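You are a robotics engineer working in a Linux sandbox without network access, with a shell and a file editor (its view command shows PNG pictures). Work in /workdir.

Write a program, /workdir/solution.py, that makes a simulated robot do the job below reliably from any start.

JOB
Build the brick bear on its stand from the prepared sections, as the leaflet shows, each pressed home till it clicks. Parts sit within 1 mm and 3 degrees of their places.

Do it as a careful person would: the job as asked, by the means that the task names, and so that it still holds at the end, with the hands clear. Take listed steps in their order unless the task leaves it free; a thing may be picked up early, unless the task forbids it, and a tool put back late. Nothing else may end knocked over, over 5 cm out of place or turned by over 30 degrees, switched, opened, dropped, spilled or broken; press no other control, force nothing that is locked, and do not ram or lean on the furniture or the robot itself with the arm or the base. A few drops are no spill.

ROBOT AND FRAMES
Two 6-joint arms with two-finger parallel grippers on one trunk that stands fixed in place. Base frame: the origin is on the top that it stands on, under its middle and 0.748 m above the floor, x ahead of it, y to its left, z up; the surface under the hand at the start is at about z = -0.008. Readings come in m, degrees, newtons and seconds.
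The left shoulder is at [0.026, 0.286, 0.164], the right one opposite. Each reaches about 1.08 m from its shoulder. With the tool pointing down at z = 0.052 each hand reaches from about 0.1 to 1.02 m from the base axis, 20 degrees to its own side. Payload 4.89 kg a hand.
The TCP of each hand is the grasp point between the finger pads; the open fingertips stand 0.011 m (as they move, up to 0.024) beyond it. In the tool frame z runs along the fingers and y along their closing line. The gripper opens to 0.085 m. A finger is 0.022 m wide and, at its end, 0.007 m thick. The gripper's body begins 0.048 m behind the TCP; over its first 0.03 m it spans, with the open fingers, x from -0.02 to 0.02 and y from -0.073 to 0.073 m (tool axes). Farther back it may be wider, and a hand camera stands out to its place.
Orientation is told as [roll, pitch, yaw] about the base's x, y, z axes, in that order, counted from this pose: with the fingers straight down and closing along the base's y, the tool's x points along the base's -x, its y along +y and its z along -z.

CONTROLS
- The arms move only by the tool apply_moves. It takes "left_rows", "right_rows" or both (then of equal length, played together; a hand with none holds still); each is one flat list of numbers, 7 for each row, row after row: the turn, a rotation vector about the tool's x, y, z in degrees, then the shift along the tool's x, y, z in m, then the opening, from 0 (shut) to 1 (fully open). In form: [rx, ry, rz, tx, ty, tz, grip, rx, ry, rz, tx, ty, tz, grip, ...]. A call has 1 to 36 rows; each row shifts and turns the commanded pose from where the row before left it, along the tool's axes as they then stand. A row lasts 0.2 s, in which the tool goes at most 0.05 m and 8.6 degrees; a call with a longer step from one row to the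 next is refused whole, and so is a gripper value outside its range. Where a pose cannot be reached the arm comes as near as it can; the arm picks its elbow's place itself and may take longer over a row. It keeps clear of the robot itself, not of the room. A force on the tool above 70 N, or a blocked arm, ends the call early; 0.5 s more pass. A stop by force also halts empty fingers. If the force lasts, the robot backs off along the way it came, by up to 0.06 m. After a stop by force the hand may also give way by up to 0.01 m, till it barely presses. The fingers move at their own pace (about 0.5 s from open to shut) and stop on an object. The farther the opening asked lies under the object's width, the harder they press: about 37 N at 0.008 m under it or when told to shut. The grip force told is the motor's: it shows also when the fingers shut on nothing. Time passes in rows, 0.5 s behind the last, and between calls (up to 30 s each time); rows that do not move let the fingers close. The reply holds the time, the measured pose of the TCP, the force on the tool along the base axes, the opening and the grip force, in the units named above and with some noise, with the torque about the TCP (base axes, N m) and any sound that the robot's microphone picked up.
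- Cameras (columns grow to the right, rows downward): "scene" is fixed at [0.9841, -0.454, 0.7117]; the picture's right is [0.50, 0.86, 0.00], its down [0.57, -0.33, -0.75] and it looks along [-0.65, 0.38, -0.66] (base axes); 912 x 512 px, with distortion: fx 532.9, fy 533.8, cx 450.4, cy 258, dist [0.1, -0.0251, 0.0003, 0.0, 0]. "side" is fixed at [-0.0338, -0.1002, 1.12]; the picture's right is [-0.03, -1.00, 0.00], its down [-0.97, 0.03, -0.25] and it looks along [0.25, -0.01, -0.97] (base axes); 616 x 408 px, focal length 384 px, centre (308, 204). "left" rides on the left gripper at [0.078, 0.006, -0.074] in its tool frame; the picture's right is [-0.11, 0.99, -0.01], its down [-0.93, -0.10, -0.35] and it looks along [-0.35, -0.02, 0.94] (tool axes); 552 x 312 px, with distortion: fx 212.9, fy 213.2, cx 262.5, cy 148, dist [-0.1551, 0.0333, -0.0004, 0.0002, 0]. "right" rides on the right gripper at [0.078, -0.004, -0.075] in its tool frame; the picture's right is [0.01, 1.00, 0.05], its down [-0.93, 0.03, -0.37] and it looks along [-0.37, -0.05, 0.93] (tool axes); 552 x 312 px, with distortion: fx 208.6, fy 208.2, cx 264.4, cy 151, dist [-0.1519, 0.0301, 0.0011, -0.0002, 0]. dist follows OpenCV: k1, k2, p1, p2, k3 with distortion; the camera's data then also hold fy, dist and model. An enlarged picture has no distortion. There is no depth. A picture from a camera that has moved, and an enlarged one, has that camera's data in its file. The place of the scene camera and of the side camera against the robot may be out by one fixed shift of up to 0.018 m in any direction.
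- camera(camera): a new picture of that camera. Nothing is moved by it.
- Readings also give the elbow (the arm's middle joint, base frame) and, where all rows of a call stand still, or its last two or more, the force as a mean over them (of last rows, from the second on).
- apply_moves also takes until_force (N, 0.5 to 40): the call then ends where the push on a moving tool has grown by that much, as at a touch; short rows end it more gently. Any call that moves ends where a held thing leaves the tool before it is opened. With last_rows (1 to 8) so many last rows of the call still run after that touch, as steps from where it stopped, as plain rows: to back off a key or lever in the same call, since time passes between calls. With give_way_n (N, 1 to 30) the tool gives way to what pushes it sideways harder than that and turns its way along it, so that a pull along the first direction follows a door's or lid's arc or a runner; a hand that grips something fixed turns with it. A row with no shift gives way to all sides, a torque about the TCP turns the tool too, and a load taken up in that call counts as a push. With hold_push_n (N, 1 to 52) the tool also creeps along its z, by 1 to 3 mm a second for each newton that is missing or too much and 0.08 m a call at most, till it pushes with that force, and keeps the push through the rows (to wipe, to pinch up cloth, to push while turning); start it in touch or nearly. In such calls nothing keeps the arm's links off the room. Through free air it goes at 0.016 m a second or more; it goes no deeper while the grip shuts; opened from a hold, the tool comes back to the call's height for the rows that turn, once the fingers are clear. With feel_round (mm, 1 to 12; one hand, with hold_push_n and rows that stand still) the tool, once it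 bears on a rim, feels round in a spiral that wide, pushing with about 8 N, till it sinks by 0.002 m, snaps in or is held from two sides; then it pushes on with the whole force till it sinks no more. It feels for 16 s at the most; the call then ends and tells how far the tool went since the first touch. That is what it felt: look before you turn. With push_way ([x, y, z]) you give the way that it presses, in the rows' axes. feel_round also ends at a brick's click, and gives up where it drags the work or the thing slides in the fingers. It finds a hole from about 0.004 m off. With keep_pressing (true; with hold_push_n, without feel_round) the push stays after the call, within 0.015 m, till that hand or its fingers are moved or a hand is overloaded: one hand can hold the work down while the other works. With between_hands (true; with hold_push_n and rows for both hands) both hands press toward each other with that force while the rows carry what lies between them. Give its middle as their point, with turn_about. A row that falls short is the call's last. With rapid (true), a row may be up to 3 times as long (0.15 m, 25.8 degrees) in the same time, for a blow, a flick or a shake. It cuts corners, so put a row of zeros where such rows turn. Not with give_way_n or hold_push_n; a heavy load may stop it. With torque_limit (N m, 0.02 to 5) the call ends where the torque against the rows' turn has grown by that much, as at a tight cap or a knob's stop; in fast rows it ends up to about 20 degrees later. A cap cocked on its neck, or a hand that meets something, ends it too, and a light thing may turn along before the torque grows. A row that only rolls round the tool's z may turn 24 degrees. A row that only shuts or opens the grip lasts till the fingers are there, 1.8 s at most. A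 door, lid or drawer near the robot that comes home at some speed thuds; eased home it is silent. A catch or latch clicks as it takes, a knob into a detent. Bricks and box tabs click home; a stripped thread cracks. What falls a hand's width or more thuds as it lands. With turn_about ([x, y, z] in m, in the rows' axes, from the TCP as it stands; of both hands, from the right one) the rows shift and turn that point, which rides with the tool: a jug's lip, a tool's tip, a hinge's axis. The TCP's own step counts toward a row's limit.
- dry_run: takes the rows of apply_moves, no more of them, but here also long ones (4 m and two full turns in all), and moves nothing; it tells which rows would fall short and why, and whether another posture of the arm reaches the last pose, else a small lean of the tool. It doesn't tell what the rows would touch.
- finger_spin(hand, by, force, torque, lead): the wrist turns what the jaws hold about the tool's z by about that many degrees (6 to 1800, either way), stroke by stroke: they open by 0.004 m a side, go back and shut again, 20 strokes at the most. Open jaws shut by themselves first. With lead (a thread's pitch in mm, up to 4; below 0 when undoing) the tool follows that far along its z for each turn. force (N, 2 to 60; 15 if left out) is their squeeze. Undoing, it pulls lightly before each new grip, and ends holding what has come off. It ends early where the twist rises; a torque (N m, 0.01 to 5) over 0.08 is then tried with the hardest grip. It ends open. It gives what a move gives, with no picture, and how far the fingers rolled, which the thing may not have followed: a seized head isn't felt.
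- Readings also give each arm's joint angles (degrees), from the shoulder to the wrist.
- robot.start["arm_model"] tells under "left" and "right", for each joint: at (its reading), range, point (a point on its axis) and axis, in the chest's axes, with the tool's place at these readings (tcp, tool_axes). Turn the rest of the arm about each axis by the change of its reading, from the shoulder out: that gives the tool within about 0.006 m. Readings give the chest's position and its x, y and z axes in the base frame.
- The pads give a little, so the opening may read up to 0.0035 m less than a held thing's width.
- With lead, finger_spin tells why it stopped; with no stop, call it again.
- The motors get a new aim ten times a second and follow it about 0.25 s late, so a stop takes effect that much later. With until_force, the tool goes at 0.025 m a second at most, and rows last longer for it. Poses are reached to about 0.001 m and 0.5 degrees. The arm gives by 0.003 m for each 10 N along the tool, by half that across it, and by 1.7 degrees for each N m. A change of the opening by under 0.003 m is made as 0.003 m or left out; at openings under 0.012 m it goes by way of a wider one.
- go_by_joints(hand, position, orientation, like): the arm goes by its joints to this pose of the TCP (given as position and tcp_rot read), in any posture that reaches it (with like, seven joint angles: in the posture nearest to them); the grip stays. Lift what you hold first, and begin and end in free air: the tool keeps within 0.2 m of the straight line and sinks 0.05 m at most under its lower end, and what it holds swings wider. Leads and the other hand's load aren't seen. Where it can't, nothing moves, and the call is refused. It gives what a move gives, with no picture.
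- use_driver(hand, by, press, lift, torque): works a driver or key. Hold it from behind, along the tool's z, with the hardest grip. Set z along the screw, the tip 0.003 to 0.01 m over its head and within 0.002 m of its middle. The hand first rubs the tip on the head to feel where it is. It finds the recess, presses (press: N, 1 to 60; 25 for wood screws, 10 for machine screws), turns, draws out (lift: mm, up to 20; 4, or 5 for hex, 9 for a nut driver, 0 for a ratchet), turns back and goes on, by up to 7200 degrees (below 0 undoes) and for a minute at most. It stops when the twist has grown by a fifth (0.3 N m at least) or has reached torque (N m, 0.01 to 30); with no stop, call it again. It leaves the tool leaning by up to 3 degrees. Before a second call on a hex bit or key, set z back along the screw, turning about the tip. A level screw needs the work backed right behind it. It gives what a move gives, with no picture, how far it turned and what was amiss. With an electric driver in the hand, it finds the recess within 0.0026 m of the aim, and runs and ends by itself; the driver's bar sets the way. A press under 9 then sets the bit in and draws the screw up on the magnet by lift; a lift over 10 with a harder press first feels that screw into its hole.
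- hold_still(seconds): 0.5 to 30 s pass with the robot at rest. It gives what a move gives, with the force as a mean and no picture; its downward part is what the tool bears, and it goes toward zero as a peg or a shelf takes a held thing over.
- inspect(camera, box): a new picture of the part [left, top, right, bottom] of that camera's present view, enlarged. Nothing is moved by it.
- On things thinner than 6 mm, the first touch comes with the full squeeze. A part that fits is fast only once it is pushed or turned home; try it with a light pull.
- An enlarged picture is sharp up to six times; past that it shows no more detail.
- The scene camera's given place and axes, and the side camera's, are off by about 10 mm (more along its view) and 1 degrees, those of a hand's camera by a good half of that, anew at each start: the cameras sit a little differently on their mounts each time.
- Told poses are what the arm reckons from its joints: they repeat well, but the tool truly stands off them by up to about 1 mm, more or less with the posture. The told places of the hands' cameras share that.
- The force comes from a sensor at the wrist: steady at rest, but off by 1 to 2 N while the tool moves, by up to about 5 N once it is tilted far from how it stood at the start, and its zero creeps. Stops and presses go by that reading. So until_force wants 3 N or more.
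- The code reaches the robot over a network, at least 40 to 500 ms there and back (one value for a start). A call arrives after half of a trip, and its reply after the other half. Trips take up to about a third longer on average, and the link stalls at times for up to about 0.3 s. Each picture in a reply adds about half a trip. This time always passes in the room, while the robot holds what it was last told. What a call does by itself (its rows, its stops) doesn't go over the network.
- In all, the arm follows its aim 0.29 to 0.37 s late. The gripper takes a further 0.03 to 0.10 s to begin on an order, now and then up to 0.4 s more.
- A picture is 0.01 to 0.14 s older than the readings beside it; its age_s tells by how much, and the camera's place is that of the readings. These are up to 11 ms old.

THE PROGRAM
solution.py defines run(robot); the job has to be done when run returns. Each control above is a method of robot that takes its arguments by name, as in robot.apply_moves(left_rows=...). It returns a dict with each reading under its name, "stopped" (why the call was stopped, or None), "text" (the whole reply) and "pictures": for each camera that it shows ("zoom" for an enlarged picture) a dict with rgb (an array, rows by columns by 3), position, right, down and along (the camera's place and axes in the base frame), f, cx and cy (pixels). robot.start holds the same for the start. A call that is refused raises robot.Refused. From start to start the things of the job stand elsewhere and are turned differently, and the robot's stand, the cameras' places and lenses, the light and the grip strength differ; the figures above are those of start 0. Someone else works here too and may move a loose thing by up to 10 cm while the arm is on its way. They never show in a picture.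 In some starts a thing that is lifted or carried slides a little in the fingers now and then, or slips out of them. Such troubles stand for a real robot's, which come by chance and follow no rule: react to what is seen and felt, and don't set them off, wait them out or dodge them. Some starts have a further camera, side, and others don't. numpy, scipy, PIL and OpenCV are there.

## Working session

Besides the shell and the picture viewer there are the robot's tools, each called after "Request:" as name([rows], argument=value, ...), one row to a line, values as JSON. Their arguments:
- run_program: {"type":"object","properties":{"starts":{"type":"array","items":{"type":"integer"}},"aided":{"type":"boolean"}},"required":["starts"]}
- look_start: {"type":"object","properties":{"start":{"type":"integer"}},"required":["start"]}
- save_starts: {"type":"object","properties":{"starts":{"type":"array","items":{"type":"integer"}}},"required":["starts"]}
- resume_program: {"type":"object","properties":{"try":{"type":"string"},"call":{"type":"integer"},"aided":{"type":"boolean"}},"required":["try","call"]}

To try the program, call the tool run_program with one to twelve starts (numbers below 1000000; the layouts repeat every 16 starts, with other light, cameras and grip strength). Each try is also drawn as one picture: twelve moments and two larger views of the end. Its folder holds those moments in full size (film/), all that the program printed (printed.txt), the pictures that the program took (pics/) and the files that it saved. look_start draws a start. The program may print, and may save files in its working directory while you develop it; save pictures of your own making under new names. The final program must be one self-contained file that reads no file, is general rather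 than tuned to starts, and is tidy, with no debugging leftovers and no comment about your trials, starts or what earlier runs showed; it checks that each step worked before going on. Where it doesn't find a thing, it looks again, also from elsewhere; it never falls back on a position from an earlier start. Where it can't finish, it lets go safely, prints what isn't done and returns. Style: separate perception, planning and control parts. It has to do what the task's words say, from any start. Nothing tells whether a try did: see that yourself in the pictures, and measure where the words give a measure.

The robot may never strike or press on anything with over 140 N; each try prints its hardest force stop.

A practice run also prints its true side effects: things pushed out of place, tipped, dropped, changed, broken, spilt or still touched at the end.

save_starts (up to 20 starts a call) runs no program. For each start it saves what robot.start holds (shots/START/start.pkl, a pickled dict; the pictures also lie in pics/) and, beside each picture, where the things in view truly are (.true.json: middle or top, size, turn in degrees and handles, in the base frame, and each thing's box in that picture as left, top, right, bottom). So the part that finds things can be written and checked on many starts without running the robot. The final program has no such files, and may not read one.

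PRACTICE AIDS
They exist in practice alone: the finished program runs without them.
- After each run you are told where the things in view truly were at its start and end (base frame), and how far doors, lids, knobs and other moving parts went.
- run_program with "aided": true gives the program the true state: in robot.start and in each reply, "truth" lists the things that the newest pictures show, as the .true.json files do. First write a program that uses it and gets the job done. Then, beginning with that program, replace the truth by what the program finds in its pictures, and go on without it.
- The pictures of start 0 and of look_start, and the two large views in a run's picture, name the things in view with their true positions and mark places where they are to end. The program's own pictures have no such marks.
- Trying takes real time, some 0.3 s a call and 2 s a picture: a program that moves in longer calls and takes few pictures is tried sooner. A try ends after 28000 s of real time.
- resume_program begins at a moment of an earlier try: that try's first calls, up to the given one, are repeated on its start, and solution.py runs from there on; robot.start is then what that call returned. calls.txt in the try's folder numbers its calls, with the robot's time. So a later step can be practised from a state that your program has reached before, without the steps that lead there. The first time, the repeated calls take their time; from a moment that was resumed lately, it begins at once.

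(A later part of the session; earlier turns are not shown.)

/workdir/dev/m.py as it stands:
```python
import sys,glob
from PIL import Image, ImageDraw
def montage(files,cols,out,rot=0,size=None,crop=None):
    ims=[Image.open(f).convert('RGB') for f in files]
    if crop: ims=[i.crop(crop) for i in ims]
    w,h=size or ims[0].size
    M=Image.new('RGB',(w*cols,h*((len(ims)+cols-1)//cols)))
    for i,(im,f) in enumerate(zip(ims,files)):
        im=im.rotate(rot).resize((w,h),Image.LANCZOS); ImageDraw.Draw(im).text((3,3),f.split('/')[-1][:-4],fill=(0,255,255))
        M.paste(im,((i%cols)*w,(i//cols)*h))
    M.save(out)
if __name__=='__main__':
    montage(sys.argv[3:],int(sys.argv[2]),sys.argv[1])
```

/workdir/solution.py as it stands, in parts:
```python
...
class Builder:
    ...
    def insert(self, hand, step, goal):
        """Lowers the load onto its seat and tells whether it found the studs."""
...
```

View /workdir/dev/ends043.png

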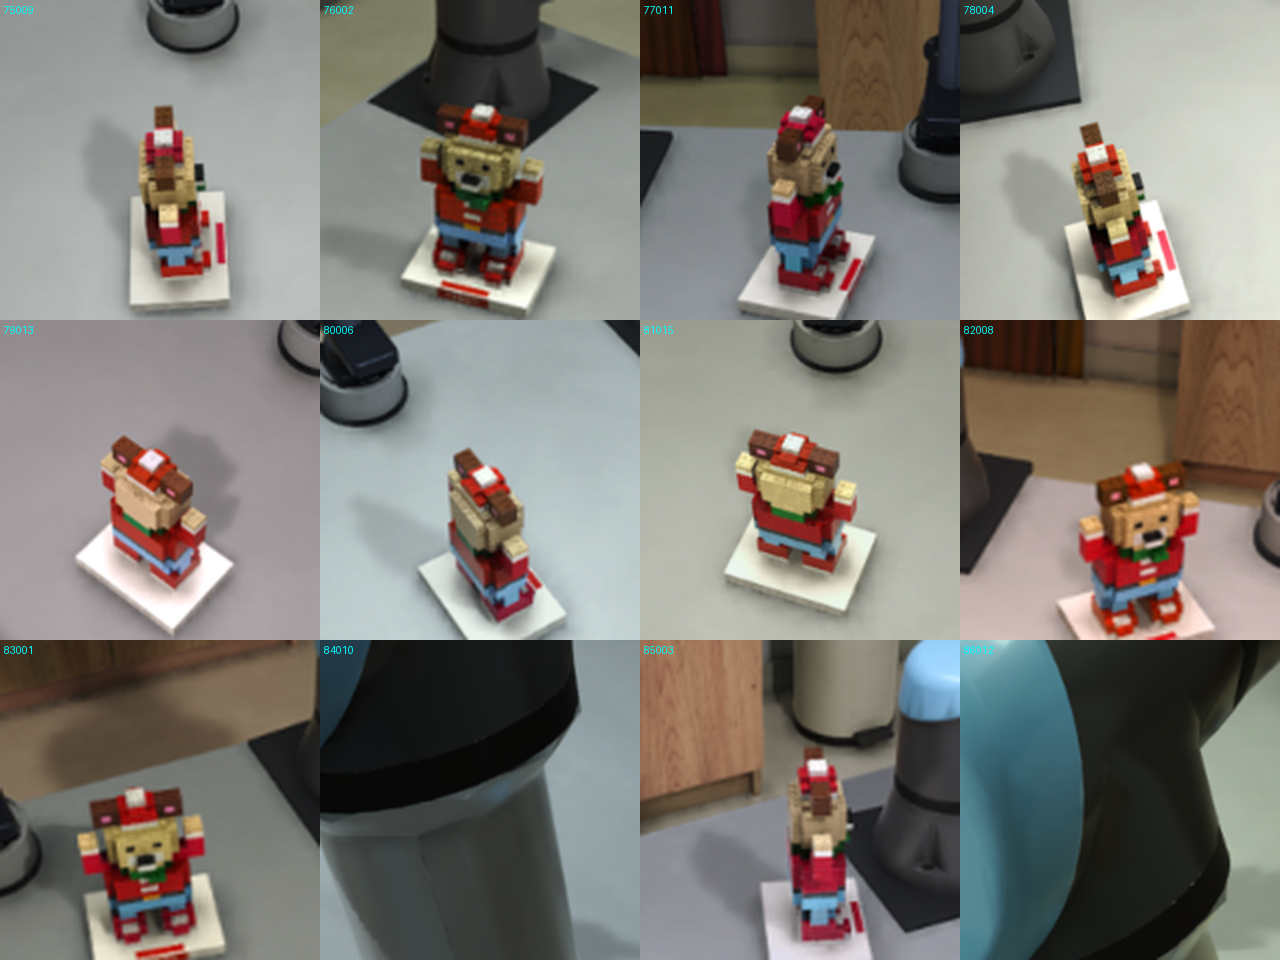

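```bash
cd /workdir && python3 - <<'E'
import glob,sys
sys.path.insert(0,'dev')
from m import montage
fs=[]
for s in (84010,86012):
    f=sorted(glob.glob(f'runs/043_start{s}/film/*.png')); fs+=f[-2:]
montage(fs,2,'dev/ends043b.png',size=(640,360))
E
tail -n 4 runs/043_start84010/calls.txt | cut -c1-160; tail -n 4 runs/043_start86012/calls.txt | cut -c1-160; cmp solution.py runs/043_start86012/solution.py && echo same
```

```text
898 1757.7 s apply_moves
899 1759.1 s apply_moves
900 1759.7 s dry_run
901 1767.2 s apply_moves
926 1560.3 s apply_moves
927 1560.6 s dry_run
928 1568.6 s apply_moves
929 1571.6 s apply_moves
same
```

View /workdir/dev/ends043b.png

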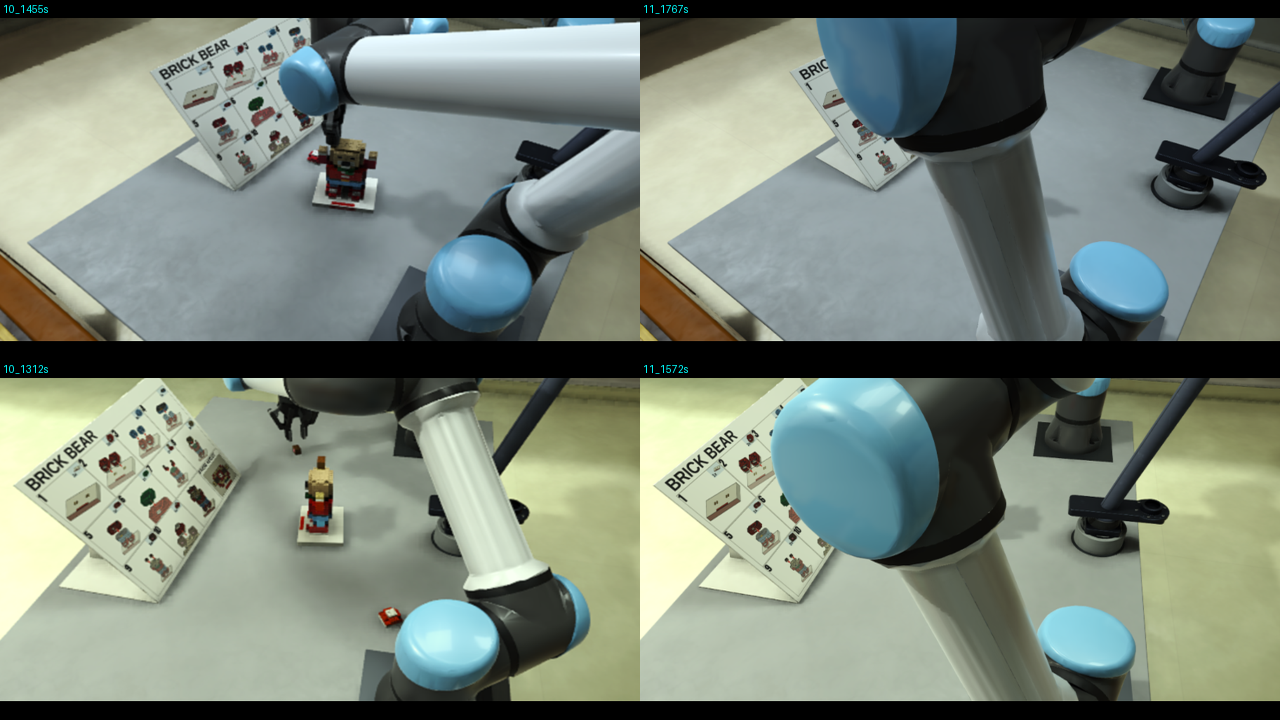

